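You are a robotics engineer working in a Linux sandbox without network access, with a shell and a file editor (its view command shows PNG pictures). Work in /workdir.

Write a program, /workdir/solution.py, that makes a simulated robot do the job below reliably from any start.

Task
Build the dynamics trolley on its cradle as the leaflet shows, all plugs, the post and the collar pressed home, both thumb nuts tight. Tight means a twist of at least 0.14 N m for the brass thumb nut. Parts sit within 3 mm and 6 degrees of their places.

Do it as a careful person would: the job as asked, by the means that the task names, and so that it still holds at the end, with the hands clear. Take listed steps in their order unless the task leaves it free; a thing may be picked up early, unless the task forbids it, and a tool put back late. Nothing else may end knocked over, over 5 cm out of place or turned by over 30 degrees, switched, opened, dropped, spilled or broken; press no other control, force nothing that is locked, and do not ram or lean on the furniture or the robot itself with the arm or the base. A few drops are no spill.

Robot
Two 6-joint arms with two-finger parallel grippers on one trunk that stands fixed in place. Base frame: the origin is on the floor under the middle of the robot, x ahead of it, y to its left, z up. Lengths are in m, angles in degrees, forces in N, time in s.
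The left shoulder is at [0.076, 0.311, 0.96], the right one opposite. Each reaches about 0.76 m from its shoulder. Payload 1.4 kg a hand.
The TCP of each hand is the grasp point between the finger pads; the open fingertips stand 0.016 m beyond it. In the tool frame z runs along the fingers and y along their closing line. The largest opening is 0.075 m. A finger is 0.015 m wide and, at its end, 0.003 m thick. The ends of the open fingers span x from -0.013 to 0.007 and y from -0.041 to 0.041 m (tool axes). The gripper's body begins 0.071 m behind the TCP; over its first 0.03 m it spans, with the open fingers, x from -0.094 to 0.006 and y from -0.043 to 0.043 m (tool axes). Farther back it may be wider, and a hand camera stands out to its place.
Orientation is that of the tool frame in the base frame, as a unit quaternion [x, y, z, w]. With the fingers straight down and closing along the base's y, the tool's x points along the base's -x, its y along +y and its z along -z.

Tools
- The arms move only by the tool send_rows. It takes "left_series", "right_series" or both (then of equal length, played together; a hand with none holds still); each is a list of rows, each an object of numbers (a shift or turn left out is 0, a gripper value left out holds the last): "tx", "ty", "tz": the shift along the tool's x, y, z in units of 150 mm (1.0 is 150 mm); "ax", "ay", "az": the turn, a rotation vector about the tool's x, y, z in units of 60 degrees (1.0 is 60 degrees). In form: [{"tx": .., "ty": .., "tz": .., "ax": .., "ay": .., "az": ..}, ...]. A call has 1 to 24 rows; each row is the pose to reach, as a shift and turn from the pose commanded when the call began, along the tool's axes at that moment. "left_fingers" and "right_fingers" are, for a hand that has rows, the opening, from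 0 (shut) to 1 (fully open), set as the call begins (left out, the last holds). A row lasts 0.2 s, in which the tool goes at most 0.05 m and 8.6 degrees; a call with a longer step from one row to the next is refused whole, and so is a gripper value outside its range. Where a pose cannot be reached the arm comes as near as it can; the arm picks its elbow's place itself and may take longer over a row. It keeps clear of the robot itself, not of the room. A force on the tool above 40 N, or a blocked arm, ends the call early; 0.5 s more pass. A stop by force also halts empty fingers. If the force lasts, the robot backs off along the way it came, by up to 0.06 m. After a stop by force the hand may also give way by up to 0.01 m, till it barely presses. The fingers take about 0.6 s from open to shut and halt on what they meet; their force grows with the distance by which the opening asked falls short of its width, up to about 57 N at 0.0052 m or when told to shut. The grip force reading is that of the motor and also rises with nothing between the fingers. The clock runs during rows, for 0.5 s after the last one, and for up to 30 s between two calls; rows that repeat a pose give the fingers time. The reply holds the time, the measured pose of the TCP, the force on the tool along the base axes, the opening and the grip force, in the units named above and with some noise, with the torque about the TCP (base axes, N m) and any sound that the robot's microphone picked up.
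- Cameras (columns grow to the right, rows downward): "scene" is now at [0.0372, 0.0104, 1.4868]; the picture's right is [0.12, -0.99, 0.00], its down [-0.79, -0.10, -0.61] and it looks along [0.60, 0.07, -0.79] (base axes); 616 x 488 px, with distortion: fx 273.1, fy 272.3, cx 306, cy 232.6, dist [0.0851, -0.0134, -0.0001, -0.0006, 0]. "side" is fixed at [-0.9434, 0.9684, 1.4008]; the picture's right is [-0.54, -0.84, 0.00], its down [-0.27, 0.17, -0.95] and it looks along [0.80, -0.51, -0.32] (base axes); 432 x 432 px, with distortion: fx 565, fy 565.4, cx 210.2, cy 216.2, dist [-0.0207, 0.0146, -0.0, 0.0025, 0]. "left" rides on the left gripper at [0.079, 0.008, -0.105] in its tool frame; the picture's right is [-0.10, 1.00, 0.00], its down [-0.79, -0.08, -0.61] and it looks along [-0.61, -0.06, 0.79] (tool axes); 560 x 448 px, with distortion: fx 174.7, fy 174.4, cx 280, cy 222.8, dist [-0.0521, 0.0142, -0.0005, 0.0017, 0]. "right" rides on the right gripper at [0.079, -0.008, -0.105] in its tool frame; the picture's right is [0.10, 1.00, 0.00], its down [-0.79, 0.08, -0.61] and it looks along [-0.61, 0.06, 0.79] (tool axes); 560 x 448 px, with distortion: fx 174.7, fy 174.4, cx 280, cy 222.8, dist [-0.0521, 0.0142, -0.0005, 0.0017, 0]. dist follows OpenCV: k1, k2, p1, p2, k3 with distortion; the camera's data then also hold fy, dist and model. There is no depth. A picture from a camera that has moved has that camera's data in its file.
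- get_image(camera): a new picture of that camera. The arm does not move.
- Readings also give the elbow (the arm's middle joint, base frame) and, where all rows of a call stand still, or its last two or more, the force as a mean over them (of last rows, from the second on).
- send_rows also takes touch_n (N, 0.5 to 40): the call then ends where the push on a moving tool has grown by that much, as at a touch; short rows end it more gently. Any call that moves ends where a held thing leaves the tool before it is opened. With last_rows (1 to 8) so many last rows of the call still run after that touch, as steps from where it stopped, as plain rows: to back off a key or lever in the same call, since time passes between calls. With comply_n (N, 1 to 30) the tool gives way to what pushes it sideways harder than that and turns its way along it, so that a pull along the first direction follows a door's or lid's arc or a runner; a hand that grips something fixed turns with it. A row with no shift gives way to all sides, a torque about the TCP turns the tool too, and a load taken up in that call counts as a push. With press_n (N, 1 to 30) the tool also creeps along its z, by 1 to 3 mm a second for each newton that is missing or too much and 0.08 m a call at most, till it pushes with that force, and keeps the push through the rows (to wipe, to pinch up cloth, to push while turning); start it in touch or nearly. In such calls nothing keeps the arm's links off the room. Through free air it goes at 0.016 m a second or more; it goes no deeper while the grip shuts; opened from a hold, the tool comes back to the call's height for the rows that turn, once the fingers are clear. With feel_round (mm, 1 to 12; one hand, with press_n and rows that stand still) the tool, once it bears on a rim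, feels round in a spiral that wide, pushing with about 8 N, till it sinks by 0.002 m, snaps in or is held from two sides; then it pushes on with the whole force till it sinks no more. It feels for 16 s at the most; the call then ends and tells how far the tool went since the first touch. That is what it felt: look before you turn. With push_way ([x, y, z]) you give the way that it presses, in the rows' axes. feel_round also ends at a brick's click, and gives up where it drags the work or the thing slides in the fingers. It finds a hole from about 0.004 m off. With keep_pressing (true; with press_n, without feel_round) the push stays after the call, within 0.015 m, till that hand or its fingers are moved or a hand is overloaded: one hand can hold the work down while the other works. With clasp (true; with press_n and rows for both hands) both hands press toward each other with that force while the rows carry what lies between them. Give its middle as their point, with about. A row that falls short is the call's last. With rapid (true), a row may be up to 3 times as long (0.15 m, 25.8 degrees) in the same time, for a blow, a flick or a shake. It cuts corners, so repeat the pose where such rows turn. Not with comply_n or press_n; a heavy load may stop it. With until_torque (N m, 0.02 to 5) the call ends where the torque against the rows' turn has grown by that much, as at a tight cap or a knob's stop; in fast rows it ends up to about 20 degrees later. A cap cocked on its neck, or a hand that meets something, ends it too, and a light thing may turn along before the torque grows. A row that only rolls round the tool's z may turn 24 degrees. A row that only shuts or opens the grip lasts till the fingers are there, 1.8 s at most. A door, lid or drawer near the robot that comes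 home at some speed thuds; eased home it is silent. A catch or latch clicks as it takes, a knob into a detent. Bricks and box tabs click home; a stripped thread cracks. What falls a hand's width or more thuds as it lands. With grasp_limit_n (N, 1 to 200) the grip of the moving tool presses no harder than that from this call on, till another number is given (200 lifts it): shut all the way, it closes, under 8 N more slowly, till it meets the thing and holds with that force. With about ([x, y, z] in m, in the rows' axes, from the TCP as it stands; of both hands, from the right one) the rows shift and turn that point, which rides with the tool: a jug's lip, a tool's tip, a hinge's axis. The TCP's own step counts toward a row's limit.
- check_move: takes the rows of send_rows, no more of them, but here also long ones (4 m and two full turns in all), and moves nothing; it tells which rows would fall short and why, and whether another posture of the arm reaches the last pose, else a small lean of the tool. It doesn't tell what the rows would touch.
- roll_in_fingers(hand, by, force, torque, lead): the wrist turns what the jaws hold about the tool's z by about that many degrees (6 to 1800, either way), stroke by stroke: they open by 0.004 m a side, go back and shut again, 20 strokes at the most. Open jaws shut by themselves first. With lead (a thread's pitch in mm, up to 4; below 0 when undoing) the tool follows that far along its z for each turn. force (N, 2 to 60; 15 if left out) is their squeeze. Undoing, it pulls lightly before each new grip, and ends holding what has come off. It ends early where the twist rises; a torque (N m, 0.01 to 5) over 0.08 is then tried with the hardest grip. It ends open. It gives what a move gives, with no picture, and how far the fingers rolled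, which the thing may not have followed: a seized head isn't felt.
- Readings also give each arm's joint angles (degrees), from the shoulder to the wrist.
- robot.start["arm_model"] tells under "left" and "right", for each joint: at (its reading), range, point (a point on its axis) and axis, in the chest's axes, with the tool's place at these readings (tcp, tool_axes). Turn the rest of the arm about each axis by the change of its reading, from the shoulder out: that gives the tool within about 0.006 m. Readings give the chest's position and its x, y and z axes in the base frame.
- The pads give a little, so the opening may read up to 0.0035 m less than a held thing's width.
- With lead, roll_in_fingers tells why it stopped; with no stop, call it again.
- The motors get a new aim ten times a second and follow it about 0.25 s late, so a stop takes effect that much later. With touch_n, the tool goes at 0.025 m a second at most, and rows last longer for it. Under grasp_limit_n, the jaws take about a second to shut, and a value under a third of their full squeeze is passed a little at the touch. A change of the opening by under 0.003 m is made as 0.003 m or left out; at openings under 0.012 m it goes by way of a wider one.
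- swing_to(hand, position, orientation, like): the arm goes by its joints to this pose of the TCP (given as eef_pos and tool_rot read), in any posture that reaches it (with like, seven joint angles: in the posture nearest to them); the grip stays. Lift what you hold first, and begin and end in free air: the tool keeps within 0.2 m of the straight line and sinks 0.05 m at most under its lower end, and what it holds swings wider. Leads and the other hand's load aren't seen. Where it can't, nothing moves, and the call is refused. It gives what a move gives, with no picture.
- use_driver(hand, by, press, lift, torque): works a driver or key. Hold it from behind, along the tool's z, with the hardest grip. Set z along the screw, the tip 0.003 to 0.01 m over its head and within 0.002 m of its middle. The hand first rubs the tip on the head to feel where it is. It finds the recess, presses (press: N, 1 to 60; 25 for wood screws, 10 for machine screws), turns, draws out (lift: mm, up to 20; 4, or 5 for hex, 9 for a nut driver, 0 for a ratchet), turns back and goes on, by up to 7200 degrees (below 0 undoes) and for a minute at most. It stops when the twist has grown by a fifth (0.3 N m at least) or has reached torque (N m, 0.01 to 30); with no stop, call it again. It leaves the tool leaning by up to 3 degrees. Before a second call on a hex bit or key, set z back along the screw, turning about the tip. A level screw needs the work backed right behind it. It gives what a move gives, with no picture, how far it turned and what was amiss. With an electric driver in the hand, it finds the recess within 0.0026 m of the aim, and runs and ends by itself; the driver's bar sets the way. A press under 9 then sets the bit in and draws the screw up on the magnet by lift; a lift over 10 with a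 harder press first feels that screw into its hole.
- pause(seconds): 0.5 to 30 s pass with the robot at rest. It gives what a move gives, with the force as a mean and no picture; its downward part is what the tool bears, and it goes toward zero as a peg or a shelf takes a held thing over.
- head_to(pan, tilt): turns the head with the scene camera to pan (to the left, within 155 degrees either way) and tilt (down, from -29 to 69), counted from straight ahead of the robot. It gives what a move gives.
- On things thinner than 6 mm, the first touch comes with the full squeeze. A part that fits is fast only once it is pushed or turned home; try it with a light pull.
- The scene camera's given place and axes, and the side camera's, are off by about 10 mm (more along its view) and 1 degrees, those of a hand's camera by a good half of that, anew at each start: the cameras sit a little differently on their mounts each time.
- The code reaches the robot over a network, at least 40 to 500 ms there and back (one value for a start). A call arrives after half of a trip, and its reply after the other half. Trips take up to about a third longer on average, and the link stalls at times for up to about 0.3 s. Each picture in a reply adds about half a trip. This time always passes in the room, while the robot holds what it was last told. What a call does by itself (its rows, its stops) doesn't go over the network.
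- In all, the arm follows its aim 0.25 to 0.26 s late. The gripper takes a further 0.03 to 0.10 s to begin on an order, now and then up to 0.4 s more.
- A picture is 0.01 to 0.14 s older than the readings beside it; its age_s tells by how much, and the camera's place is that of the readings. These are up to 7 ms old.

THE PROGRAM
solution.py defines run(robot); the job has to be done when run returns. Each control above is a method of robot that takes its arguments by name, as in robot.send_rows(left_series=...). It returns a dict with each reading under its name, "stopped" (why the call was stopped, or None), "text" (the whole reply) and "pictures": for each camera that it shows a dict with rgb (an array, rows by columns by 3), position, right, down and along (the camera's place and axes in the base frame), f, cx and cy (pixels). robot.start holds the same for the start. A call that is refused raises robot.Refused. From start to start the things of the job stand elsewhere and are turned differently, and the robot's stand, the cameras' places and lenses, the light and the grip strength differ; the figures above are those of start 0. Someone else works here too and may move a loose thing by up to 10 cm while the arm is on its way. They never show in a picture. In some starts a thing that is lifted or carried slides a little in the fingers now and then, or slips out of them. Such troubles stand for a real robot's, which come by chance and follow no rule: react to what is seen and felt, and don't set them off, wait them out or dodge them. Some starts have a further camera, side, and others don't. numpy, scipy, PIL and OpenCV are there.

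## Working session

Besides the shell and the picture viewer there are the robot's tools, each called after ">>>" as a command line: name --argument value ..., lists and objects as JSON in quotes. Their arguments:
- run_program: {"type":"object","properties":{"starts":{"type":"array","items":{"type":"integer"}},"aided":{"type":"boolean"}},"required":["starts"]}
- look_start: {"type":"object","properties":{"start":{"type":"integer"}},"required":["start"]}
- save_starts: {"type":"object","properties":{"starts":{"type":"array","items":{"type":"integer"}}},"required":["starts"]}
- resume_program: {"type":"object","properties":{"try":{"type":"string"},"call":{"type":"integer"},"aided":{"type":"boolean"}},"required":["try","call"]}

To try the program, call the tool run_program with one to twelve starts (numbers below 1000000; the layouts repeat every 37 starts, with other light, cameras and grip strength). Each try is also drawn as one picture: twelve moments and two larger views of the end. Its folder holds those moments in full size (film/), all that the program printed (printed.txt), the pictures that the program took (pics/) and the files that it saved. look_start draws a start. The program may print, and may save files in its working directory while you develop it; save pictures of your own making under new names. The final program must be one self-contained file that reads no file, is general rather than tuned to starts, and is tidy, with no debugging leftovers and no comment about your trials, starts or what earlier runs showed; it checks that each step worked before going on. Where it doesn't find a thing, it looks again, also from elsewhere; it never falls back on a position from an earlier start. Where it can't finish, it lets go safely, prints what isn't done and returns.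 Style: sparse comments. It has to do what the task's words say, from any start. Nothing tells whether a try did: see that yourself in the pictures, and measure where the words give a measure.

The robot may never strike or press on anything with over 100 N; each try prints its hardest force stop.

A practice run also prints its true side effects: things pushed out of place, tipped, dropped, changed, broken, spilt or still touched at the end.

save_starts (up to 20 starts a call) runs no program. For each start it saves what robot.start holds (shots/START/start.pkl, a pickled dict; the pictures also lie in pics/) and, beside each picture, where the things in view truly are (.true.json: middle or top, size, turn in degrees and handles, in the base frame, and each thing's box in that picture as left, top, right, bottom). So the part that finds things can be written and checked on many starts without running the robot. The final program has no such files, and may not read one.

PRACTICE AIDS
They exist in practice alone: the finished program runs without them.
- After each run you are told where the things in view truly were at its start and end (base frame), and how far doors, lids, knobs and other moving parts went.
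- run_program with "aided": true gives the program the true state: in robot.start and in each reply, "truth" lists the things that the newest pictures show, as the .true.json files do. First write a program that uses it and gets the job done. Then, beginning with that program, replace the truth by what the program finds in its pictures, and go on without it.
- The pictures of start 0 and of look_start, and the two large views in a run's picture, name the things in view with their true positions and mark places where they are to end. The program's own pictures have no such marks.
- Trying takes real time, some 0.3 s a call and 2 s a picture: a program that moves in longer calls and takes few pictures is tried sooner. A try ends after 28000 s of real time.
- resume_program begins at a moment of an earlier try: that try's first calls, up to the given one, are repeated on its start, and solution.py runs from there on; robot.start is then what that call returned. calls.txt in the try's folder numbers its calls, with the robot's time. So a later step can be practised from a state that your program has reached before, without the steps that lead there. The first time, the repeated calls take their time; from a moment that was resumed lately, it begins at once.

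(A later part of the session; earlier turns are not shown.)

```bash
cd /workdir && cat src/c_view.py src/d_chain.py src/e_belief.py
```

```text
def tone(rgb):
    """Log brightness and two log colour ratios; their differences ignore exposure and tint."""
    log = np.log(rgb + np.float32(14))
    return log @ np.array([[0.2, 0.9, -0.45], [0.25, -0.9, -0.45], [0.1, 0, 0.9]], np.float32)


def likeness(tones, colour):
    return np.exp(-0.5 * (((tones - tone(np.array(colour))) / (0.25, 0.16, 0.22)) ** 2).sum(-1))


def lookup(image, uv):
    flat = np.asarray(uv, np.float32).reshape(-1, 2)
    padded = np.zeros((len(flat) // 512 * 512 + 512, 2), np.float32)
    padded[:len(flat)] = flat
    out = cv2.remap(image, padded.reshape(-1, 512, 2), None, cv2.INTER_LINEAR, borderMode=cv2.BORDER_REPLICATE)
    return out.reshape(len(padded), -1)[:len(flat)].reshape(uv.shape[:-1] + (-1,))


class Picture:
    def __init__(self, data):
        self.rgb = np.asarray(data['rgb'], np.float32)
        self.f = np.array([data['f'], data.get('fy', data['f'])])
        self.middle = np.array([data['cx'], data['cy']])
        self.dist = np.array(data.get('dist', np.zeros(5)), float)
        self.size = np.array(self.rgb.shape[1::-1])
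        self.stated = at(*np.array(data['position']) * 1000)
        self.stated[:3, :3] = Rotation.from_matrix(np.c_[data['right'], data['down'], data['along']]).as_matrix()
        self._tones = {}

    def tones(self, blur):
        if blur not in self._tones:
            self._tones[blur] = tone(cv2.GaussianBlur(self.rgb, (0, 0), blur))
        return self._tones[blur]

    def project(self, points):
        """Pixels of points in the camera's frame."""
        z = np.maximum(points[..., 2], 1e-3)
        x, y = np.clip(points[..., 0] / z, -3, 3), np.clip(points[..., 1] / z, -3, 3)
        k1, k2, p1, p2, k3 = self.dist
        r2 = x * x + y * y
        s = np.minimum(r2, 5.0 if self.f[0] < 200 else 2.6)
        gain = 1 + s * (k1 + s * (k2 + s * k3))
        u = x * gain + 2 * p1 * x * y + p2 * (r2 + 2 * x * x)
        v = y * gain + 2 * p2 * x * y + p1 * (r2 + 2 * y * y)
        return np.stack([u, v], -1) * self.f + self.middle

    def rays(self, uv):
        K = np.array([[self.f[0], 0, self.middle[0]], [0, self.f[1], self.middle[1]], [0, 0, 1]])
        xy = cv2.undistortPoints(np.asarray(uv, float).reshape(-1, 1, 2), K, self.dist)[:, 0]
        return unit(np.c_[xy, np.ones(len(xy))])

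    def slopes(self, camera, points):
        """Pixels of world points, and their change with a shift of the points."""
        local = apply(inv(camera), points)
        uv = self.project(local)
        return uv, np.stack([self.project(local + 0.01 * e) - uv for e in camera[:3, :3]], -1) * 100

    def inside(self, uv, margin=3):
        return ((uv > margin) & (uv < self.size - 1 - margin)).all(-1)


class Outline:
    """The visible colour edges of some of the bodies, as a camera should show them."""

    def __init__(self, picture, camera, bodies, wanted, spacing=2.0, width=1.6):
        eye, back = camera[:3, 3], inv(camera)
        parts = []
        for b in wanted:
            shape, T = bodies[b]
            sight = shape.points - apply(inv(T), eye)
            facing = np.einsum('nkj,nj->nk', shape.faces, sight) < 0
            k = np.flatnonzero(facing[:, 0] != facing[:, 1])
            local = apply(back @ T, shape.points[k])
            seen = (local[:, 2] > 15) & picture.inside(picture.project(local))
            k, local = k[seen], local[seen]
            ahead = picture.project(local + 0.01 * shape.tangents[k] @ (back @ T)[:3, :3].T)
            run = np.cumsum(norm(ahead - picture.project(local)) * 100 * shape.length[k]) / spacing
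            k = k[np.diff(np.floor(run), prepend=0) > 0]
            out = unit(np.cross(shape.tangents[k], sight[k]))
            out *= np.sign((out * shape.faces[k].sum(1)).sum(1))[:, None]
            R = T[:3, :3].T
            parts.append((np.full(len(k), b), k, shape.owner[k], apply(T, shape.points[k]), shape.tangents[k] @ R, out @ R))
        body, index, owner, points, tangents, out = map(np.concatenate, zip(*parts))
        uv, slope = picture.slopes(camera, points)
        along = unit(np.einsum('nij,nj->ni', slope, tangents))
        normal = np.c_[-along[:, 1], along[:, 0]]
        rate = np.einsum('ni,nij,nj->n', normal, slope, out)
        normal *= np.sign(rate)[:, None]
        offsets = np.array([-width, -0.4, 0.4, width])[:, None, None] / np.maximum(np.abs(rate), 0.05)[:, None]
        hit, solid, colour = cast(eye, unit(points + offsets * out - eye).reshape(-1, 3), bodies)
        hit, solid, colour = hit.reshape(4, -1), solid.reshape(4, -1), colour.reshape(4, -1, 3)
        inner, outer = 0.4 * colour[0] + 0.6 * colour[1], 0.6 * colour[2] + 0.4 * colour[3]
        keep = (hit[1] == body) & (solid[1] == owner) & (colour[:, :, 0] >= 0).all(0)
        keep &= norm(tone(np.abs(colour[2])) - tone(np.abs(colour[1]))) > 0.17
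        self.picture = picture
        self.body, self.index, self.points = body[keep], index[keep], points[keep]
        self.uv, self.slope, self.normal = uv[keep], slope[keep], normal[keep]
        self.inner, self.outer, self.behind = inner[keep], outer[keep], hit[2][keep]
        self.contrast = tone(self.outer) - tone(self.inner)

    def motion(self):
        """How each edge point's pixel follows a twist of its body about the world's origin."""
        return np.concatenate([self.slope, np.cross(self.points[:, None], self.slope)], 2)

    def match(self, uv=None, blur=0.7, reach=1.5, pick=slice(None)):
        """Per edge point, from 1 where the picture has the expected contrast down to -1."""
        uv = self.uv[pick] if uv is None else uv
        tones, shift, wanted = self.picture.tones(blur), self.normal[pick] * reach, self.contrast[pick]
        found = lookup(tones, uv + shift) - lookup(tones, uv - shift)
        wanted = wanted.astype(np.float32)
        agree = np.einsum('...i,...i->...', found, wanted)
        return 2 * agree / (np.einsum('...i,...i->...', found, found) + (wanted ** 2).sum(-1) + 0.004)

    def measure(self, uv, reach):
        """How far each edge lies from uv along its normal, in pixels, and a weight for that."""
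        s = np.arange(-reach - 1.0, reach + 1.01, 0.5)
        side = np.c_[self.normal[:, 1], -self.normal[:, 0]][:, None] * 0.7
        line = uv[:, None] + s[:, None] * self.normal[:, None]
        rgb = sum(lookup(self.picture.rgb, line + k * side) for k in (-1, 0, 1)) / 3
        change = self.outer - self.inner
        grey = unit(self.outer + self.inner)
        way = change - 0.6 * grey * (change * grey).sum(1, keepdims=True)
        profile = np.einsum('nsc,nc->ns', rgb, way / (way * change).sum(1, keepdims=True))
        rise = profile[:, 2:] - profile[:, :-2]
        mid = rise[:, 1:-1]
        peak = (mid >= rise[:, :-2]) & (mid >= rise[:, 2:])
        k = np.argmax(peak * np.minimum(mid, 0.6) * np.exp(-0.5 * (s[2:-2] / reach) ** 2), 1)
        n = np.arange(len(k))
        a, b, c = rise[n, k], rise[n, k + 1], rise[n, k + 2]
        offset = s[k + 2] + 0.25 * np.clip((a - c) / np.minimum(a - 2 * b + c, -1e-6), -1, 1)
        weight = peak[n, k] * np.clip(b / 0.2, 0, 1) * np.clip(b * norm(change) / 14, 0, 1)
        return offset, weight * np.clip(self.match(uv + offset[:, None] * self.normal) * 2, 0, 1)
class Chain:
    """The kinematics of one arm."""

    STRAIGHT = np.radians([0, 0, 90, 0, 90, 0])

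    def __init__(self, model, chest):
        self.used = norm(np.array(model['axis'])) > 0.5
        self.limits = np.radians(model['range'])[self.used]
        # Turned farther inward, the arm meets the neck.
        self.limits[0, 1] = np.radians(64)
        self.zero = np.radians(model['at'])[self.used]
        self.points = (np.array(model['point'])[self.used] + chest) * 1000
        self.axes = unit(np.array(model['axis'])[self.used])
        self.tool = at(*(np.array(model['tcp']) + chest) * 1000)
        self.tool[:3, :3] = Rotation.from_matrix(np.transpose(model['tool_axes'])).as_matrix()
        self.tool, self.points, self.axes = self.frames(self.STRAIGHT)
        self.zero = self.STRAIGHT
        self.signs = np.sign((self.axes * [EZ, -EY, -EY, -EY, EZ, EX]).sum(1))
        self.wrist = np.r_[self.points[4, :2], self.points[5, 2]]

    def frames(self, q):
        """The tool's pose, and a point on each joint's axis with its direction."""
        R, t = np.eye(3), np.zeros(3)
        points, axes = np.empty((2, 6, 3))
        for j, (point, axis) in enumerate(zip(self.points, self.axes)):
            points[j], axes[j] = R @ point + t, R @ axis
            R = R @ cv2.Rodrigues(axis * (q[j] - self.zero[j]))[0]
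            t = points[j] - R @ point
        T = at(*t)
        T[:3, :3] = R
        return T @ self.tool, points, axes

    def pose(self, q):
        return self.frames(q)[0]

    def jacobian(self, q, point=np.zeros(3)):
        """Shift of a point that rides with the tool, and the tool's turn, for each joint."""
        _, points, axes = self.frames(q)
        return np.vstack([np.cross(axes, point - points).T, axes.T])

    def solve(self, T):
        """Joint angles for one or many poses; NaN where the arm is too short."""
        D = T @ inv(self.tool)
        ahead, side = D[..., :3, 0], D[..., :3, 1]
        wrist = D[..., :3, :3] @ self.wrist + D[..., :3, 3]
        flat = (wrist - self.points[0])[..., :2] @ [1, 1j]
        yaw = np.angle(flat)
        aim = ahead[..., :2] @ [1, 1j] * np.exp(-1j * yaw)
        pitch = np.arctan2(ahead[..., 2], aim.real)
        shoulder, elbow, hand, end = np.vstack([self.points[1:4], self.wrist])[:, ::2] @ [1, 1j]
        upper, fore = elbow - shoulder, hand - elbow
        goal = self.points[0, 0] + np.abs(flat) + 1j * wrist[..., 2] - shoulder - (end - hand) * np.exp(1j * pitch)
        cosine = (np.abs(goal) ** 2 - abs(upper) ** 2 - abs(fore) ** 2) / (2 * abs(upper * fore))
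        bend = -np.arccos(np.where(np.abs(cosine) <= 1, cosine, np.nan)) - np.angle(fore / upper)
        with np.errstate(invalid='ignore'):
            lift = np.angle(goal / (upper + fore * np.exp(1j * bend)))
        up = np.stack([-np.sin(pitch) * np.cos(yaw), -np.sin(pitch) * np.sin(yaw), np.cos(pitch)], -1)
        roll = np.arctan2((side * up).sum(-1), (side * np.cross(up, ahead)).sum(-1))
        angles = np.stack([yaw, lift, bend, pitch - lift - bend, np.arcsin(np.clip(aim.imag, -1, 1)), roll], -1)
        return self.STRAIGHT + ((angles + np.pi) % (2 * np.pi) - np.pi) * self.signs

    def room(self, q, ease=0):
        """Degrees left to the nearest joint limit or awkward posture; ease lets the posture be so much more awkward."""
        low = np.maximum(self.limits[:, 0], np.radians(np.array([-100, -60, 22, -90, 15, -180]) - ease))
        high = np.minimum(self.limits[:, 1], np.radians(np.array([100, 110, 160, 90, 165, 180]) + ease))
        return np.nan_to_num(np.degrees(np.minimum(q - low, high - q).min(-1)), nan=-99.0)
def spread(shift, degrees):
    """Standard deviations of a pose, from a number or three for its shift and for its turn."""
    return np.r_[np.ones(3) * shift, np.ones(3) * np.radians(degrees)]


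class Belief:
    """One Kalman filter over all poses and over the errors of the arms and cameras."""

    def __init__(self):
        self.cover = np.zeros((0, 0))
        self.owners = []
        self.random = np.random.default_rng(0)

    def enrol(self, owner, sigma):
        n = len(self.cover)
        self.cover = np.pad(self.cover, (0, len(sigma)))
        self.cover[n:, n:] = np.diag(np.square(sigma))
        self.owners.append(owner)
        return slice(n, n + len(sigma))

    def nudge(self, change):
        for owner in self.owners:
            owner.nudge(change[owner.slot])

    def save(self):
        return self.cover.copy(), [(owner.parent, owner.local.copy()) for owner in self.owners]

    def restore(self, saved):
        self.cover = saved[0].copy()
        for owner, (parent, local) in zip(self.owners, saved[1]):
            owner.parent, owner.local = parent, local.copy()

    def between(self, body, other):
        """How the body's pose relative to the other follows the filter's state, in the body's frame."""
        return twist_map(inv(body.pose)) @ (body.twists() - other.twists())

    def doubt(self, body, other):
        A = self.between(body, other)
        return A @ self.cover @ A.T

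    def learn(self, A, gap, sigma):
        gain = np.linalg.solve(A @ self.cover @ A.T + np.diag(np.square(sigma)), A @ self.cover).T
        self.nudge(gain @ gap)
        self.cover -= gain @ A @ self.cover
        self.cover = (self.cover + self.cover.T) / 2

    def search(self, picture, camera, bodies, group, anchor):
        """Tries many poses of the group within its doubt; returns the best as a step in the anchor's frame."""
        scene = [(b.shape, b.pose) for b in bodies]
        wanted = [bodies.index(b) for b in group]
        frame, view, doubt = anchor.pose, camera.pose, self.doubt(anchor, camera)
        best, cloud, prior = np.eye(4), 1.7 * doubt, np.linalg.pinv(doubt, 1e-12)
        for blur, count in ((2.5, 3000), (1.6, 1500), (1.0, 900), (0.7, 500)):
            move = frame @ best @ inv(frame)
            for k in wanted:
                scene[k] = bodies[k].shape, move @ bodies[k].pose
            outline = Outline(picture, view, scene, wanted, 2.0, 1.6)
            if len(outline.uv) < 10:
                break
            pick = self.random.permutation(len(outline.uv))[:200]
            steps = self.random.multivariate_normal(np.zeros(6), cloud, count, check_valid='ignore')
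            steps[0] = 0
            shifts = np.einsum('nij,kj->kni', outline.motion()[pick] @ twist_map(frame @ best), steps)
            if blur > 1 and np.median(norm(shifts)) < 1.2 * blur:
                continue
            total = steps + unstep(best)
            score = outline.match(outline.uv[pick] + shifts, blur, 1.2 * blur + 0.7, pick).mean(1)
            top = np.argsort(0.002 * ((total @ prior) * total).sum(1) - score)[:25]
            best, cloud = best @ step(steps[top[0]]), np.cov(steps[top].T) + 0.02 * cloud
        return unstep(best)

    def fit(self, picture, camera, bodies, group):
        """Matches a group that moves as one to the picture; returns how well each body shows."""
        saved, anchor, n = self.save(), group[0], len(self.cover)
        wanted = [bodies.index(b) for b in group]

        def trace():
            return Outline(picture, camera.pose, [(b.shape, b.pose) for b in bodies], wanted)

        outline, total = trace(), np.zeros(n)
        if len(outline.uv) < 10:
            return {}
        A = self.between(anchor, camera)
        motion = outline.motion() @ twist_map(anchor.pose) @ A
        if np.median(((motion @ self.cover) * motion).sum((1, 2))) > 1.0:
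            found = self.search(picture, camera, bodies, group, anchor)
            total = self.cover @ A.T @ np.linalg.solve(A @ self.cover @ A.T + 1e-12 * np.eye(6), found)
            self.nudge(total)
            outline = trace()
        for reach in (3, 2, 2):
            if len(outline.uv) < 10:
                self.restore(saved)
                return {}
            offset, weight = outline.measure(outline.uv, reach)
            across = np.einsum('ni,nij->nj', outline.normal, outline.motion())
            members = [(outline.body == k, bodies[k].twists() - camera.twists()) for k in wanted if k in outline.body]
            change = np.zeros(n)
            for _ in range(4):
                H, g = np.zeros((n, n)), np.zeros(n)
                for own, twists in members:
                    J, r = across[own], offset[own]
                    w = weight[own] / (1 + ((r - J @ (twists @ change)) / (reach / 3)) ** 2)
                    w /= 0.3 ** 2 * (1 + w.sum() / 60)
                    # Blur may swell or shrink a whole outline, so its size says little.
                    swell = J.T @ w / (w.sum() + 0.25 ** -2)
                    H += twists.T @ (J.T @ (J * w[:, None]) - np.outer(swell, J.T @ w)) @ twists
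                    g += twists.T @ (J.T @ (w * r) - swell * (w @ r))
                after = np.linalg.solve(np.eye(n) + self.cover @ H, self.cover)
                change = after @ (g + H @ total) - total
            self.nudge(change)
            total += change
            outline = trace()
            if norm(change @ np.swapaxes(motion, 1, 2)).max() < 0.4:
                break
        match = outline.match() if len(outline.uv) else np.zeros(0)
        if len(match) < 10 or match.mean() < 0.22:
            self.restore(saved)
            return {b: 0.0 for b in group}
        self.cover = (after + after.T) / 2
        return {bodies[k]: match[outline.body == k].mean() for k in wanted if (outline.body == k).sum() >= 8}

    def see(self, picture, camera, bodies, wanted):
        """Learns from one picture, group by group, the large and well known things first."""
        todo, scores = list(wanted), {}
        while todo:
            anchor = todo[0]
            slack = [np.diag(self.doubt(b, anchor)) @ np.repeat([1, b.shape.radius ** 2], 3) for b in todo]
            group = [b for b, s in zip(todo, slack) if s < 2.0 ** 2]
            scores.update(self.fit(picture, camera, bodies, group))
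            todo = [b for b in todo if b not in group]
        return scores


class Body:
    """A rigid thing, placed relative to its parent."""

    def __init__(self, belief, name, shape, parent, local, sigma):
        self.belief, self.name, self.shape, self.parent, self.local = belief, name, shape, parent, local.copy()
        self.slot = belief.enrol(self, sigma)

    @property
    def pose(self):
        return self.local if self.parent is None else self.parent.pose @ self.local

    @property
    def middle(self):
        return apply(self.pose, self.shape.centre) if self.shape else self.pose[:3, 3]

    def nudge(self, change):
        self.local = self.local @ step(change)

    def twists(self):
        out = np.zeros((6, len(self.belief.cover))) if self.parent is None else self.parent.twists()
        out[:, self.slot] = twist_map(self.pose)
        return out

    def attach(self, parent):
        """Gives the body a new parent and leaves it where it is."""
        F = np.eye(len(self.belief.cover))
        F[self.slot] = self.belief.between(self, parent)
        self.belief.cover = F @ self.belief.cover @ F.T
        self.parent, self.local = parent, inv(parent.pose) @ self.pose

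    def loosen(self, sigma, frame=None):
        """Adds doubt, given about the body's middle along the axes of a frame (the world's if None)."""
        axes = at(*self.middle)
        if frame is not None:
            axes[:3, :3] = frame[:3, :3]
        G = twist_map(inv(self.pose) @ axes) * sigma
        self.belief.cover[self.slot, self.slot] += G @ G.T

    def put(self, parent, local, sigma):
        """Forgets what was known and starts again from this place."""
        self.parent, self.local = parent, local.copy()
        self.belief.cover[self.slot] = self.belief.cover[:, self.slot] = 0
        self.loosen(sigma)
```

```bash
cd /workdir && cat src/f_hand.py src/g_cell.py
```

```text
class Hand:
    """One arm. Its joints trail their aim by their friction, and they and its base truly stand off their readings."""

    STIFFNESS = np.array([66, 66, 66, 9.5, 9.5, 9.5]) * 1000
    DRIFT = np.radians([0.17, 0.17, 0.2, 0.4, 0.35, 0.3])
    SCATTER = np.radians([0.07, 0.08, 0.09, 0.07, 0.06, 0.06])

    def __init__(self, belief, name, start):
        self.belief, self.name, self.side = belief, name, 1 if name == 'left' else -1
        self.chain = Chain(start['arm_model'][name], np.array(start['chest position']))
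        self.parent, self.local = None, np.zeros(15)
        self.slot = belief.enrol(self, np.r_[np.radians([0.6, 0.8, 0.8, 3.5, 3.5, 3.5]), self.DRIFT, 3.5, 3.5, 3.5])
        # The readings are about right at the fingertips in a middle posture, whatever the joints' errors.
        middle = at(380, 300 * self.side, 830) @ turn(EY, 180)
        self.shifts = np.c_[-self.chain.jacobian(self.chain.solve(middle), middle[:3, 3])[:3], np.zeros((3, 6)), np.eye(3)]
        self.q = np.radians(start[name + '_joint angles'])[self.chain.used]
        self.read(start)
        self.picture = Picture(start['pictures'][name])
        self.mount = inv(self.chain.pose(self.q)) @ self.picture.stated
        self.camera = Body(belief, name, None, self, self.mount, spread((3.5, 3.5, 7), 0.5))
        self.aim, self.synced, self.asked = self.q, False, self.opening
        self.drag, self.trim = np.radians([0.22, 0.22, 0.17, 0.4, 0.55, 0.6]), np.radians([-0.08, -0.17, -0.1, 0, 0, 0])
        self.stiction = np.radians([0, 0.35, 0.25, 0.15, 0.1, 0.2])
        self.held, self.width, self.emptied, self._cache = None, 0, False, (None, None)
        self.home = self.chain.solve(at(290, 450 * self.side, 980) @ turn(EY, 180))

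    @property
    def error(self):
        return self.local[:6] + self.local[6:12]

    @property
    def base(self):
        return at(*self.shifts @ self.local)

    @property
    def pose(self):
        key = np.r_[self.q, self.local]
        if not np.array_equal(key, self._cache[0]):
            self._cache = key, self.pose_at(self.q)
        return self._cache[1]

    @property
    def bias(self):
        """How far off the aim has to lie for the joints to bear no load but what the hand carries."""
        if not self.held or self.held.parent is not self:
            return self.trim
        return self.trim + self.held.kind.weight * self.jacobian(self.held.middle)[2] / self.STIFFNESS

    @property
    def shape(self):
        return hand_shape(self.name, round(self.opening * 4) / 4)

    def nudge(self, change):
        self.local = self.local + change

    def twists(self):
        out = np.zeros((6, len(self.belief.cover)))
        out[:, self.slot] = np.c_[np.tile(self.jacobian(np.zeros(3)), 2), np.zeros((6, 3))] + np.eye(6, 3) @ self.shifts
        return out

    def jacobian(self, point):
        return self.chain.jacobian(self.q + self.error, point - self.base[:3, 3])

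    def joints(self, T):
        return self.chain.solve(inv(self.base) @ T) - self.error

    def pose_at(self, q):
        return self.base @ self.chain.pose(q + self.error)

    def room(self, T, ease=0):
        q = self.chain.solve(inv(self.base) @ T)
        return np.minimum(self.chain.room(q - self.error, ease), np.nan_to_num(np.degrees(q[..., 2]) - 22 + ease, nan=-99.0))

    def read(self, reply):
        """Takes a reply's readings; the tool's pose and the elbow refine the rounded joint angles."""
        def value(key):
            return np.array(reply[f'{self.name}_{key}'])

        q = np.radians(value('joint angles'))[self.chain.used]
        T, points, axes = self.chain.frames(q)
        J = self.chain.jacobian(q, T[:3, 3])
        elbow = np.cross(axes, points[2] - points).T * (np.arange(6) < 2)
        gap = np.r_[np.zeros(6), (value('eef_pos') * 1000 - T[:3, 3]) / 0.08, (value('elbow') * 1000 - points[2]) / 0.15,
                    rotvec(Rotation.from_quat(value('tool_rot')).as_matrix() @ T[:3, :3].T) / 9e-4]
        A = np.vstack([np.eye(6) / 6e-4, J[:3] / 0.08, elbow / 0.15, J[3:] / 9e-4])
        self.moved_to(q + np.linalg.lstsq(A, gap, rcond=None)[0])
        self.opening, self.force, self.torque = float(value('opening')) * 1000, value('ft_force'), value('ft_torque')

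    def moved_to(self, q):
        """Part of the arm's error changes with its posture, and is forgotten as it moves."""
        keep = np.exp(-np.degrees(np.abs(q - self.q).max()) / 25)
        own, cover = self.slot.start + np.arange(6, 12), self.belief.cover
        cover[own] *= keep
        cover[:, own] *= keep
        cover[own, own] += (1 - keep ** 2) * self.DRIFT ** 2
        self.q, self.local = q, self.local * np.repeat([1, keep, 1], (6, 6, 3))

    def friction(self, q):
        """How far each joint trails its aim; that grows with the weight it bears."""
        T, points, axes = self.chain.frames(q)
        middles = np.array([points[1:3].mean(0), points[2:4].mean(0), points[4], apply(T, (-30, 0, -100))])
        torques = (np.cross(middles - points[:, None], EZ) * axes[:, None]).sum(2)
        borne = np.arange(4) >= np.array([0, 0, 1, 2, 3, 3])[:, None]
        return self.drag + 0.11 * np.abs(torques * borne @ (9.8, 11.8, 7.8, 8.8)) / self.STIFFNESS

    def lead(self, path):
        """Aims that draw the joints along a path against their friction."""
        aims, last = [], self.q
        pull = np.clip((self.aim - self.bias - self.q) / self.friction(self.q), -1, 1)
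        for q in path:
            pull = np.clip(pull + (q - last) / np.radians(0.08), -1, 1)
            aims.append(q + self.bias + pull * self.friction(q))
            last = q
        return aims

    def spheres(self, q):
        """Middles of balls of radius 42 that cover the arm's links."""
        points = apply(self.base, self.chain.frames(q + self.error)[1])
        return np.vstack([points[0]] + [np.linspace(points[j], points[j + 1], n) for j, n in ((1, 7), (2, 7), (3, 3))])
class Trouble(Exception):
    """A step did not work as meant."""


FAULTS = Trouble, ArithmeticError, ValueError, cv2.error
EASE = 12


class Cell:
    """The robot and what it knows of the table: looking, clearances and moves."""

    def __init__(self, robot):
        self.robot, self.belief = robot, Belief()
        self.hands = [Hand(self.belief, name, robot.start) for name in HANDS]
        top, others = room_shapes(520, 0)
        self.table = Body(self.belief, 'table', top, None, at(z=TABLE), spread((0, 0, 1.5), 0))
        self.room = Body(self.belief, 'room', others, None, np.eye(4), np.zeros(6))
        self.head = Body(self.belief, 'scene', None, None, np.eye(4), np.zeros(6))
        self.things, self.current = [], None

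    def other(self, hand):
        return self.hands[hand is self.hands[0]]

    def bodies(self):
        return self.hands + self.things + [self.table, self.room]

    def take_picture(self, hand):
        name = hand.name if hand else 'scene'
        picture = Picture(self.robot.get_image(camera=name)['pictures'][name])
        if hand:
            hand.moved_to(hand.chain.solve(picture.stated @ inv(hand.mount)))
            hand.picture = picture
        return picture

    def look(self, hand, *wanted):
        """Takes a picture with a hand's camera; returns how well each wanted body shows in it."""
        picture = self.take_picture(hand)
        if not hand.held and hand.opening > 20:
            self.belief.fit(picture, hand.camera, self.bodies(), [hand])
        return self.belief.see(picture, hand.camera, self.bodies(), wanted)

    def gaps(self, tools, points, limit, ignore=(), only=None):
        """For each tool pose, the least distance of points in its frame to the things around."""
        world = apply(tools, points)
        best = np.full(world.shape[:-2], float(limit))
        low, high = world.reshape(-1, 3).min(0), world.reshape(-1, 3).max(0)
        for body in self.things + [self.table, self.room] if only is None else only:
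            if body not in ignore and body.parent not in self.hands:
                T = body.pose
                corners = apply(T, body.shape.corners)
                if (corners.min(0) - limit < high).all() and (corners.max(0) + limit > low).all():
                    best = np.minimum(best, body.shape.distance(apply(inv(T), world), limit).min(-1))
        return best

    def load_points(self, hand):
        points = hand_points(hand.name, hand.opening)
        return np.vstack([points, apply(hand.held.local, hand.held.shape.skin(5))]) if hand.held else points

    def arms_gap(self, hand, q, other_q, limit, links_only=False):
        """The least distance between the two arms, with what they hold."""
        other = self.other(hand)
        mine, theirs = hand.spheres(q), other.spheres(other_q)
        T, U = hand.pose_at(q), other.pose_at(other_q)
        best = min(limit, norm(mine[:, None] - theirs).min() - 84)
        for arm, tool, balls in ((hand, T, theirs), (other, U, mine)):
            best = min(best, arm.shape.distance(apply(inv(tool), balls), limit + 42).min() - 42)
        if not links_only and norm(T[:3, 3] - U[:3, 3]) < 480:
            points = apply(inv(U) @ T, self.load_points(hand))
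            best = min(best, other.shape.distance(points, limit).min())
            if other.held:
                best = min(best, other.held.shape.distance(apply(inv(other.held.local), points), limit).min())
        return best

    def clearance(self, hand, path, limit):
        links = self.room.shape.distance(np.array([hand.spheres(q)[4:] for q in path]), limit + 50).min(1) - 50
        return np.minimum(links, self.gaps(np.array([hand.pose_at(q) for q in path]), self.load_points(hand), limit))

    def is_free(self, hand, path):
        """Whether a path keeps well clear of everything, or draws clear of what is close at its ends."""
        other = self.other(hand).q
        tips = np.array([apply(hand.pose_at(q), [(0, 0, 30), (90, 0, -110), (-90, 0, -80)]) for q in path])
        run = np.r_[0, np.cumsum(norm(np.diff(tips, axis=0)).max(1) + 1e-6)]

        def keeps(gap, limit, spacing):
            along = np.linspace(0, run[-1], int(run[-1] / spacing) + 2)
            gaps = gap(np.array([np.interp(along, run, joint) for joint in path.T]).T)
            ends = np.minimum(gaps[0] + 0.25 * np.maximum(along - 25, 0), gaps[-1] + 0.25 * np.maximum(along[::-1] - 25, 0))
            return (gaps >= np.minimum(ends, limit) - 1.5).all()

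        return (hand.chain.room(path, EASE).min() > min(hand.chain.room(path[0], EASE), 0) - 0.5
                and all(keeps(lambda qs: self.clearance(hand, qs, 22), 22, spacing) for spacing in (40, 9))
                and keeps(lambda qs: np.array([self.arms_gap(hand, q, other, 32) for q in qs]), 32, 22))

    def call(self, control, **arguments):
        try:
            reply = control(**arguments)
        except self.robot.Refused as refusal:
            raise Trouble(f'a move was refused: {refusal}') from None
        if self.current and 'snap' in (reply.get('heard') or ''):
            self.current.snapped = True
        for hand in self.hands:
            hand.read(reply)
        return reply

    def send(self, hand, aims, opening=None, **options):
        """Plays joint aims as rows."""
        if not np.isfinite(aims).all():
            raise Trouble(f'the {hand.name} arm cannot reach')
        scale = np.repeat([150, np.pi / 3], 3)
        if opening is not None:
            hand.asked = float(np.clip(opening, 0, 75))
            options[hand.name + '_fingers'] = hand.asked / 75
        rows, last = [], hand.aim
        for aim in aims:
            d = unstep(inv(hand.chain.pose(last)) @ hand.chain.pose(aim))
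            count = int(max(norm(d[:3]) / 42, np.degrees(norm(d[3:])) / 7.8)) + 1
            rows += list(np.linspace(last, aim, count + 1)[1:])
            last = aim
        for first in range(0, len(rows), 24):
            back, part = inv(hand.chain.pose(hand.aim)), rows[first:first + 24]
            series = [dict(zip(('tx', 'ty', 'tz', 'ax', 'ay', 'az'), (unstep(back @ hand.chain.pose(q)) / scale).tolist()))
                      for q in part]
            reply = self.call(self.robot.send_rows, **{hand.name + '_series': series}, **options)
            hand.aim = part[-1]
            if reply['stopped']:
                for each in self.hands:
                    each.aim, each.synced = each.q, False
                hand.emptied = 'left the tool' in reply['stopped']
                raise Trouble(f'the {hand.name} arm stopped: {reply["stopped"]}')
            if 'out of reach' in reply['text']:
                hand.synced = False
                raise Trouble(f'the {hand.name} arm fell short')
        return reply

    def relax(self, hand, opening=None, **options):
        """Takes the load off the joints where they stand, and works the fingers."""
        self.send(hand, [hand.q + hand.bias] * 2, opening, **options)

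    def follow(self, hand, path, rest=1, free=True, **options):
        """Draws the joints along a path; in free air their friction is learnt from where they end."""
        before = hand.q
        aims = hand.lead(path)
        self.send(hand, aims + aims[-1:] * rest, **options)
        goal = hand.pose_at(path[-1])
        if free and hand.synced and (norm(goal[:3, 3] - hand.pose[:3, 3]) > 14 or angle(goal, hand.pose) > 4):
            hand.synced = False
            raise Trouble(f'the {hand.name} arm is held up')
        pull = (hand.aim - hand.bias - path[-1]) / hand.friction(path[-1])
        moved = (np.abs(pull) > 0.99) & (np.abs(hand.q - before) > np.radians(0.1))
        miss = np.clip(path[-1] - hand.q, -0.008, 0.008) * moved * (free and hand.q[2] > np.radians(42))
        hand.drag = np.clip(hand.drag + 0.15 * miss * pull, 0.001, 0.02)
        hand.trim = hand.trim + 0.12 * miss

    def slide(self, hand, T, pace=12.0, **options):
        """Moves the tool in a straight line."""
        if hand.room(T, EASE) < -0.5:
            raise Trouble(f'the {hand.name} arm cannot reach')
        start = hand.pose
        count = int(max(norm(T[:3, 3] - start[:3, 3]), 3 * angle(start, T)) / pace) + 1
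        tools = np.array([blend(start, T, (k + 1) / count) for k in range(count)])
        if hand.room(tools, EASE).min() < -0.5:
            raise Trouble(f'the {hand.name} arm cannot reach')
        self.follow(hand, list(hand.joints(tools)), **options)

    def route(self, hand, goal, detours=27):
        """A free path of the joints to the goal, or None."""
        def raised(q, height):
            for lift in (height, height / 2, 0):
                T = at(z=lift) @ hand.pose_at(q)
                if lift == 0 or hand.room(T) > 0:
                    return hand.joints(T)

        def backed(q):
            T = hand.pose_at(q) @ at(z=-70)
            return hand.joints(T) if hand.room(T) > 0 else q

        tops = [[raised(hand.q, h), raised(goal, h)] for h in (60, 140)] + [[backed(hand.q), backed(goal)]]
        ways = [[]] + tops + [[a, hand.home, b] for a, b in tops]
        ways += [[tops[k % 3][0], (hand.q + goal + hand.home) / 3 + self.belief.random.normal(0, 0.3, 6), tops[k // 3 % 3][1]]
                 for k in range(detours)]
        for way in ways:
            path = [hand.q]
            for q in way + [goal]:
                A, B = hand.pose_at(path[-1]), hand.pose_at(q)
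                size = max(norm(A[:3, 3] - B[:3, 3]) / 28, angle(A, B) / 6, np.degrees(np.abs(q - path[-1]).max()) / 6)
                path += list(np.linspace(path[-1], q, int(size) + 2)[1:])
            if self.is_free(hand, np.array(path)):
                return path[1:]
        return None

    def travel(self, hand, goal, opening=None, shoo=True):
        """Goes to a pose or to joint angles through free air; shoo sends the other arm out of the way if need be."""
        goal = hand.joints(goal) if goal.ndim == 2 else goal
        if hand.chain.room(goal, EASE) < 0:
            raise Trouble(f'the {hand.name} arm cannot reach')
        other = self.other(hand)
        path = self.route(hand, goal) if not shoo or self.arms_gap(hand, goal, other.q, 22) >= 22 else None
        if path is None and shoo and np.abs(other.q - other.home).max() > 0.1:
            away = self.route(other, other.home)
            if away:
                self.follow(other, away)
            path = self.route(hand, goal)
        if path is None:
            raise Trouble(f'the {hand.name} arm has no free way')
        self.follow(hand, path, opening=opening)
        if not hand.synced and min(self.clearance(hand, [hand.q], 25)[0], self.arms_gap(hand, hand.q, other.q, 25)) >= 20:
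            self.swing(hand, goal)

    def swing(self, hand, q):
        """An absolute move, after which the commanded pose is known again."""
        T = hand.chain.pose(q)
        self.call(self.robot.swing_to, hand=hand.name, position=(T[:3, 3] / 1000).tolist(),
                  orientation=Rotation.from_matrix(T[:3, :3]).as_quat().tolist(), like=np.insert(np.degrees(q), 2, 0).tolist())
        hand.aim, hand.synced = q, True

    def settle(self, hand, T, point, slack, tries=7):
        """Creeps to the pose till a point that rides with the tool is within slack; returns the miss in slacks.

        Its miss is counted after the shoulder alone has brought it to the right height."""
        local = apply(inv(T), point)
        for left in range(tries, -1, -1):
            now = hand.pose
            J = hand.jacobian(apply(now, local))
            weights = np.eye(6)
            weights[:2, 2] = -J[:2, 1] / J[2, 1]
            weights /= slack[:, None]
            miss = weights @ np.r_[point - apply(now, local), rotvec(T[:3, :3] @ now[:3, :3].T)]
            size = max(norm(miss[:2]), np.abs(miss[2:]).max())
            if size < 1 or not left:
                return size
            # Each joint that moves may stick or jump, so as few as possible do.
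            options = []
            for use in itertools.product((False, True), repeat=6):
                A = weights @ J * use
                change = np.linalg.solve(A.T @ A + np.eye(6) * 300, A.T @ miss)
                if any(use):
                    scatter = np.hypot(hand.SCATTER, 0.25 * change)
                    options.append((((miss - A @ change) ** 2).sum() + ((A * scatter) ** 2).sum(), change))
            self.jog(hand, min(options, key=lambda option: option[0])[1])

    def jog(self, hand, change):
        """Moves joints by a little. Small steps are made as short pulses, which do not overshoot."""
        way, size, before = np.sign(change), np.abs(change), hand.q
        rest = hand.q + hand.bias
        pulsed = (size < np.radians(0.45)) & (np.arange(6) > 0)
        first = rest + way * (hand.friction(hand.q) + np.where(pulsed, hand.stiction + 1.6 * size, size))
        then = np.where(pulsed, rest + change, first)
        self.send(hand, [np.where(way != 0, aim, hand.aim) for aim in (first, then)])
        short = np.clip(size - (hand.q - before) * way, -0.004, 0.004) * np.abs(way)
        hand.stiction = np.clip(hand.stiction + 0.8 * short * pulsed, -0.003, 0.012)
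        hand.drag = np.clip(hand.drag + 0.4 * short * ~pulsed * (short < 0.7 * size), 0.001, 0.02)

    def push_aim(self, hand, force, point):
        load = hand.jacobian(point)[:3].T @ force / hand.STIFFNESS
        return hand.q + hand.bias + load + np.sign(load) * np.minimum(np.abs(load), hand.friction(hand.q))

    def push(self, hand, force, point):
        """Leans on what the hand touches, with a force at a point."""
        goal = self.push_aim(hand, force, point)
        count = int(np.degrees(np.abs(goal - hand.aim).max()) / 4) + 1
        self.send(hand, list(np.linspace(hand.aim, goal, count + 1)[1:]) + [goal])
```

```bash
cd /workdir && cat src/h_find.py
```

```text
class Finder(Cell):
    """Finds the cradle, the boards and the parts."""

    HEAD_POSES = ((0, 52), (20, 48), (-20, 48), (0, 62))

    def __init__(self, robot):
        super().__init__(robot)
        self.kinds, self.parts, self.boards = make_kinds(), [], []
        self.cradle = self.add('cradle', cradle_shape(), self.table, np.eye(4))
        self.chassis = self.add('chassis', chassis_shape(), self.cradle, np.eye(4), (0.6, 0.6, 0.2), (0.1, 0.1, 0.5))
        for extras, places in BOARDS:
            board = self.add('board', Shape(BOARD, *extras), self.table, np.eye(4))
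            self.boards.append(board)
            for name, place in places:
                kind = self.kinds[name]
                part = self.add(name, kind.shape, board, place, (0.6, 0.6, 0.3), (0.4, 0.4, 0.5))
                part.kind, part.seated, part.snapped, part.turned = kind, False, False, 0
                self.parts.append(part)

    def add(self, name, shape, parent, local, shift=0, degrees=0):
        body = Body(self.belief, name, shape, parent, local, np.zeros(6))
        body.loosen(spread(shift, degrees))
        body.found = True
        self.things.append(body)
        return body

    def family(self, body):
        return [body] + [member for child in self.things if child.parent is body for member in self.family(child)]

    def park(self):
        for hand in self.hands:
            if np.abs(hand.q - hand.home).max() > 0.1:
                self.travel(hand, hand.home)

    def overview(self, pan, tilt):
        self.call(self.robot.head_to, pan=pan, tilt=tilt)
        picture = self.take_picture(None)
        self.head.put(None, picture.stated, np.zeros(6))
        self.head.loosen(spread((8, 8, 15), 1.0), picture.stated)
        return picture

    def top_view(self, picture, camera, height):
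        """Points in a level plane over the table, and their tones as under a neutral light."""
        grid = np.stack(np.meshgrid(np.arange(170, 900, 3.0), np.arange(-800, 800, 3.0), TABLE + height, indexing='ij'), -1)[:, :, 0]
        local = apply(inv(camera.pose), grid)
        uv = picture.project(local)
        tones, seen = lookup(picture.tones(0.7), uv), picture.inside(uv) & (local[..., 2] > 0)
        middle = seen & (np.abs(grid[..., 0] - 520) < 220) & (np.abs(grid[..., 1]) < 650)
        tones = tones - np.median(tones[middle], 0) + tone(1.07 * np.array(GREY))
        return grid, np.where(seen[..., None], tones, 9)

    @staticmethod
    def spots(grid, likeness, size, count):
        """The middles of the best patches of about that size."""
        score = cv2.GaussianBlur(likeness.astype(np.float32), (0, 0), size / 10)
        for _ in range(count):
            k = np.unravel_index(score.argmax(), score.shape)
            if score[k] > 0.08:
                yield grid[k]
            score[norm(grid - grid[k]) < size] = 0

    def guess(self, picture, camera, body, poses, reach, blur):
        """Tries the body at each pose with level shifts within reach; returns the best scores and shifted poses."""
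        bodies, scores, shifted = self.bodies(), np.zeros(len(poses)), list(poses)
        wanted = [bodies.index(b) for b in self.family(body)]
        for n, pose in enumerate(poses):
            body.local = inv(body.parent.pose) @ pose
            outline = Outline(picture, camera.pose, [(b.shape, b.pose) for b in bodies], wanted, 2.0)
            if len(outline.uv) >= 10:
                pick = self.belief.random.permutation(len(outline.uv))[:160]
                slope = outline.slope[pick, :, :2]
                line = np.linspace(-reach, reach, min(int(reach * np.median(norm(slope)) / blur) * 2 + 3, 31))
                shifts = np.array(list(itertools.product(line, line)))
                uv = outline.uv[pick] + np.einsum('nij,kj->kni', slope, shifts)
                score = (outline.match(uv, blur, 1.2 * blur + 0.5, pick) - 0.15).sum(1) / np.sqrt(len(pick))
                scores[n], shifted[n] = score.max(), at(*shifts[score.argmax()]) @ pose
        body.local = inv(body.parent.pose) @ shifted[scores.argmax()]
        return scores, shifted

    def viewpoints(self, hand, point, distance, aside=-0.3):
        """Tool poses from which the hand's camera sees the point clear of the fingers, the sight lines, and their lengths."""
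        heading = np.degrees(np.arctan2(*(point - hand.chain.points[0])[1::-1]))
        yaws = np.array([at(*point) @ turn(EZ, heading + a) for a in range(-100, 101, 20)])
        pitches = np.array([turn(EY, 180 - a) for a in range(-15, 106, 15)])
        rolls = np.array([turn(EZ, a) for a in range(-120, 121, 30)])
        backs = np.array([at(*-hand.mount[:3, 3] - k * distance * unit(np.array([aside, 0, 1]))) for k in (1, 1.2, 1.45, 1.75, 2.1)])
        tools = (yaws[:, None, None, None] @ pitches[:, None, None] @ rolls[:, None] @ backs).reshape(-1, 4, 4)
        tools = tools[hand.room(tools) > 8]
        if len(tools):
            tools = tools[self.gaps(tools, hand_points(hand.name, hand.opening, False), 25) >= 25]
        sights = point - (tools @ hand.mount)[:, :3, 3]
        return tools, unit(sights), norm(sights)

    def view(self, hand, point, distance, choice=0):
        """Takes the camera to a viewpoint; each choice looks from another side."""
        tools, sights, lengths = self.viewpoints(hand, point, distance)
        costs = 50 * (lengths / distance + sights[:, 2]) + 0.15 * np.degrees(np.abs(hand.joints(tools) - hand.home)[:, 3:]).sum(1)
        for _ in range(choice if len(tools) else 0):
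            costs += 100 * (sights @ sights[costs.argmin()] > 0.83)
        for T in tools[np.argsort(costs)]:
            if self.clearance(hand, [hand.joints(T)], 20)[0] >= 20:
                self.travel(hand, T)
                return True
        return False

    def nearest_hands(self, point):
        return sorted(self.hands, key=lambda hand: norm(hand.chain.points[0] - point))

    def on_table(self):
        return [b for root in [self.cradle] + self.boards + self.parts if root.parent is self.table and root.found for b in self.family(root)]

    def surroundings(self, part):
        root = part
        while root.parent in self.things:
            root = root.parent
        if root is part and part.parent not in self.hands:
            return [b for b in self.on_table() if b is not part and norm(b.pose[:3, 3] - part.pose[:3, 3]) < 300]
        return [b for b in self.family(root) if b is not part]

    def showing(self, part, eyes):
        """How well a part's edges match the last pictures of some hands."""
        bodies, total, count = self.bodies(), 0, 0
        for eye in eyes:
            outline = Outline(eye.picture, eye.camera.pose, [(b.shape, b.pose) for b in bodies], [bodies.index(part)])
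            if len(outline.uv):
                share = min(len(outline.uv), 60)
                total, count = total + share * outline.match().mean(), count + share
        return total / (count + 5)

    def locate(self, part, eyes, guesses, frame=None):
        """Fits a part to those pictures from one guess after another, till it shows well. A guess is a place and its doubt."""
        before, best = self.belief.save(), (-np.inf, None, None)
        for n, (local, doubt) in enumerate(guesses):
            for order in itertools.permutations(eyes) if n else [eyes]:
                self.belief.restore(before)
                part.local = local
                part.loosen(doubt, frame)
                for eye in order:
                    self.belief.fit(eye.picture, eye.camera, self.bodies(), [part])
                score = self.showing(part, eyes)
                merit = score - (0.16 / len(eyes) + 0.02 * min(n, 4)) * (n > 0)
                if merit > best[0]:
                    best = merit, score, self.belief.save()
            if best[1] > (0.62 if n < 2 else 0.4):
                break
        self.belief.restore(best[2])
        return best[1]

    def find_fixtures(self):
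        fixtures = [(self.cradle, BLUE, 45, 150)] + [(board, WOOD, 22, 260) for board in self.boards]
        for pan, tilt in self.HEAD_POSES:
            picture = self.overview(pan, tilt)
            for body, *_ in fixtures:
                body.local = at(z=-2000)
            for body, colour, height, size in fixtures:
                grid, tones = self.top_view(picture, self.head, height)
                spots = self.spots(grid, likeness(tones, colour), size, 3)
                poses = [at(x, y, TABLE) @ turn(EZ, yaw) for x, y, _ in spots for yaw in range(-138, -40, 6)]
                self.guess(picture, self.head, body, poses, 36, 1.6)
                body.put(self.table, body.local, spread((25, 25, 0.2), (0.05, 0.05, 4)))
            scores = self.belief.see(picture, self.head, self.bodies(), self.on_table())
            if all(scores.get(body, 0) > 0.45 for body, *_ in fixtures):
                self.table.shape, self.room.shape = room_shapes(*self.cradle.pose[:2, 3])
                return scores
        raise Trouble('the cradle and the boards were not found')

    def survey(self):
        for hand in self.hands:
            self.swing(hand, hand.q)
        for hand in self.hands:
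            self.travel(hand, hand.home)
        seen = self.find_fixtures()
        for hand, board in zip(self.hands, sorted(self.boards, key=lambda b: -b.pose[1, 3])):
            for fixture in (board, self.cradle):
                for choice in range(3):
                    self.view(hand, fixture.middle, 270, choice)
                    scores = self.look(hand, *self.family(fixture))
                    if scores.get(fixture, 0) > 0.45:
                        seen.update((body, max(score, seen.get(body, 0))) for body, score in scores.items())
                        break
                else:
                    raise Trouble(f'the {hand.name} camera does not show the {fixture.name}')
            self.travel(hand, hand.home)
        for part in self.parts:
            if seen.get(part, 0) < 0.25:
                self.lose(part)
        return seen

    def lose(self, part, near=None):
        """Takes a part out of the known scene; near is where to look for it first."""
        if part.found:
            part.near = part.pose[:3, 3] if near is None else near
        part.put(self.table, at(z=-2000), np.zeros(6))
        part.found = False

    def strange(self, picture, camera, colour):
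        """Where on the table a small patch of a colour shows that nothing known explains."""
        grid, tones = self.top_view(picture, camera, 18)
        eye = camera.pose[:3, 3]
        colours = cast(eye, unit(grid - eye).reshape(-1, 3), [(b.shape, b.pose) for b in self.bodies()])[2].reshape(grid.shape)
        known = tone(cv2.GaussianBlur(np.abs(colours).astype(np.float32), (0, 0), 1))
        way = tone(np.array(colour)) - known
        share = np.clip(((tones - known) * way).sum(-1) / ((way ** 2).sum(-1) + 0.03), 0, 1.3)
        like = np.minimum(share, 1) * np.exp(-0.5 * (norm(tones - known - share[..., None] * way) / 0.2) ** 2)
        over_table = self.table.shape.distance(apply(inv(self.table.pose), grid), 30) < 19
        like = (like * (colours[..., 0] >= 0) * over_table).astype(np.float32)
        return grid, np.maximum(like - cv2.medianBlur((like * 255).astype(np.uint8), 25) / 255, 0)

    def inspect(self, part, spot):
        """Looks at a spot from two sides to see if and how the part lies there."""
        hand = self.nearest_hands(spot)[0]
        heights = spot[2] + 60 - np.arange(0, 80.0)
        column = np.c_[np.tile(spot[:2], (80, 1)), heights][:, None]
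        floor = heights[np.argmax(self.gaps(np.eye(4), column, 1, only=[self.table, self.cradle] + self.boards) < 0.5)]
        poses = [at(*spot[:2], floor) @ turn(EZ, yaw) @ rest for rest in resting_poses(part.kind) for yaw in range(0, 360, 10)]
        total = 0
        for choice in range(2):
            self.lose(part)
            if not self.view(hand, np.r_[spot[:2], floor + 10], 170, choice):
                return False
            self.look(hand, *self.on_table())
            scores, poses = self.guess(hand.picture, hand.camera, part, poses, 5 if choice else 22, 1.0 if choice else 1.6)
            order = np.argsort(-(total + scores))[:40]
            total, poses = (total + scores)[order], [poses[k] for k in order]
        part.put(self.table, inv(self.table.pose) @ poses[0], spread((2, 2, 0.6), (1.5, 1.5, 5)))
        part.found = self.belief.see(hand.picture, hand.camera, self.bodies(), [part]).get(part, 0) > 0.45
        if not part.found:
            self.lose(part)
        return part.found

    def search(self, part):
        self.lose(part)
        tried = []
        for pan, tilt in self.HEAD_POSES:
            self.park()
            picture = self.overview(pan, tilt)
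            self.belief.see(picture, self.head, self.bodies(), self.on_table())
            grid, like = self.strange(picture, self.head, part.kind.colour)
            like *= 0.5 + 0.5 * np.exp(-(norm((grid - part.near)[..., :2]) / 200) ** 4)
            for spot in self.spots(grid, like, 30, 3):
                if all(norm(spot - other) > 15 for other in tried):
                    tried.append(spot)
                    if self.inspect(part, spot):
                        return self.nearest_hands(spot)[0]
        raise Trouble(f'the {part.name} was not found')

    def refind(self, part):
        """Looks from two sides whether a part is about where it should be, and searches for it if not; returns the hand that looked."""
        if part.found:
            part.loosen(spread((3, 3, 2), 5))
            point = part.middle
            hand, scores = self.nearest_hands(point)[0], []
            for choice in range(2):
                if self.view(hand, point, 170, choice):
                    scores.append(self.look(hand, *self.surroundings(part), part).get(part, 0))
            if scores and max(scores) > part.kind.shows + 0.2 and np.mean(scores) > part.kind.shows + 0.08:
                return hand
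        return self.search(part)


def resting_poses(kind):
    """The ways in which a part can lie on a level surface, with its middle over the origin."""
    hard = [s for s in kind.shape.solids if s.hard]
    middle = np.average([s.corners.mean(0) for s in hard], 0, [s.hull.volume for s in hard])
    planes = Solid(np.vstack([s.corners for s in hard]), None).planes
    heights = -(planes[:, :3] @ middle + planes[:, 3])
    poses, downs = [], []
    for k in np.argsort(heights):
        down = planes[k, :3]
        stable = (planes[:, :3] @ (middle + heights[k] * down) + planes[:, 3]).max() < 0.01
        if stable and all((kind.same[:, :3, :3] @ other @ down).max() < 0.97 for other in downs):
            downs.append(down)
            T = np.eye(4)
            side = unit(np.cross(down, (0.36, 0.48, 0.8)))
            T[:3, :3] = side, np.cross(side, down), -down
            poses.append(at(z=heights[k]) @ T @ at(*-middle))
    return poses
```

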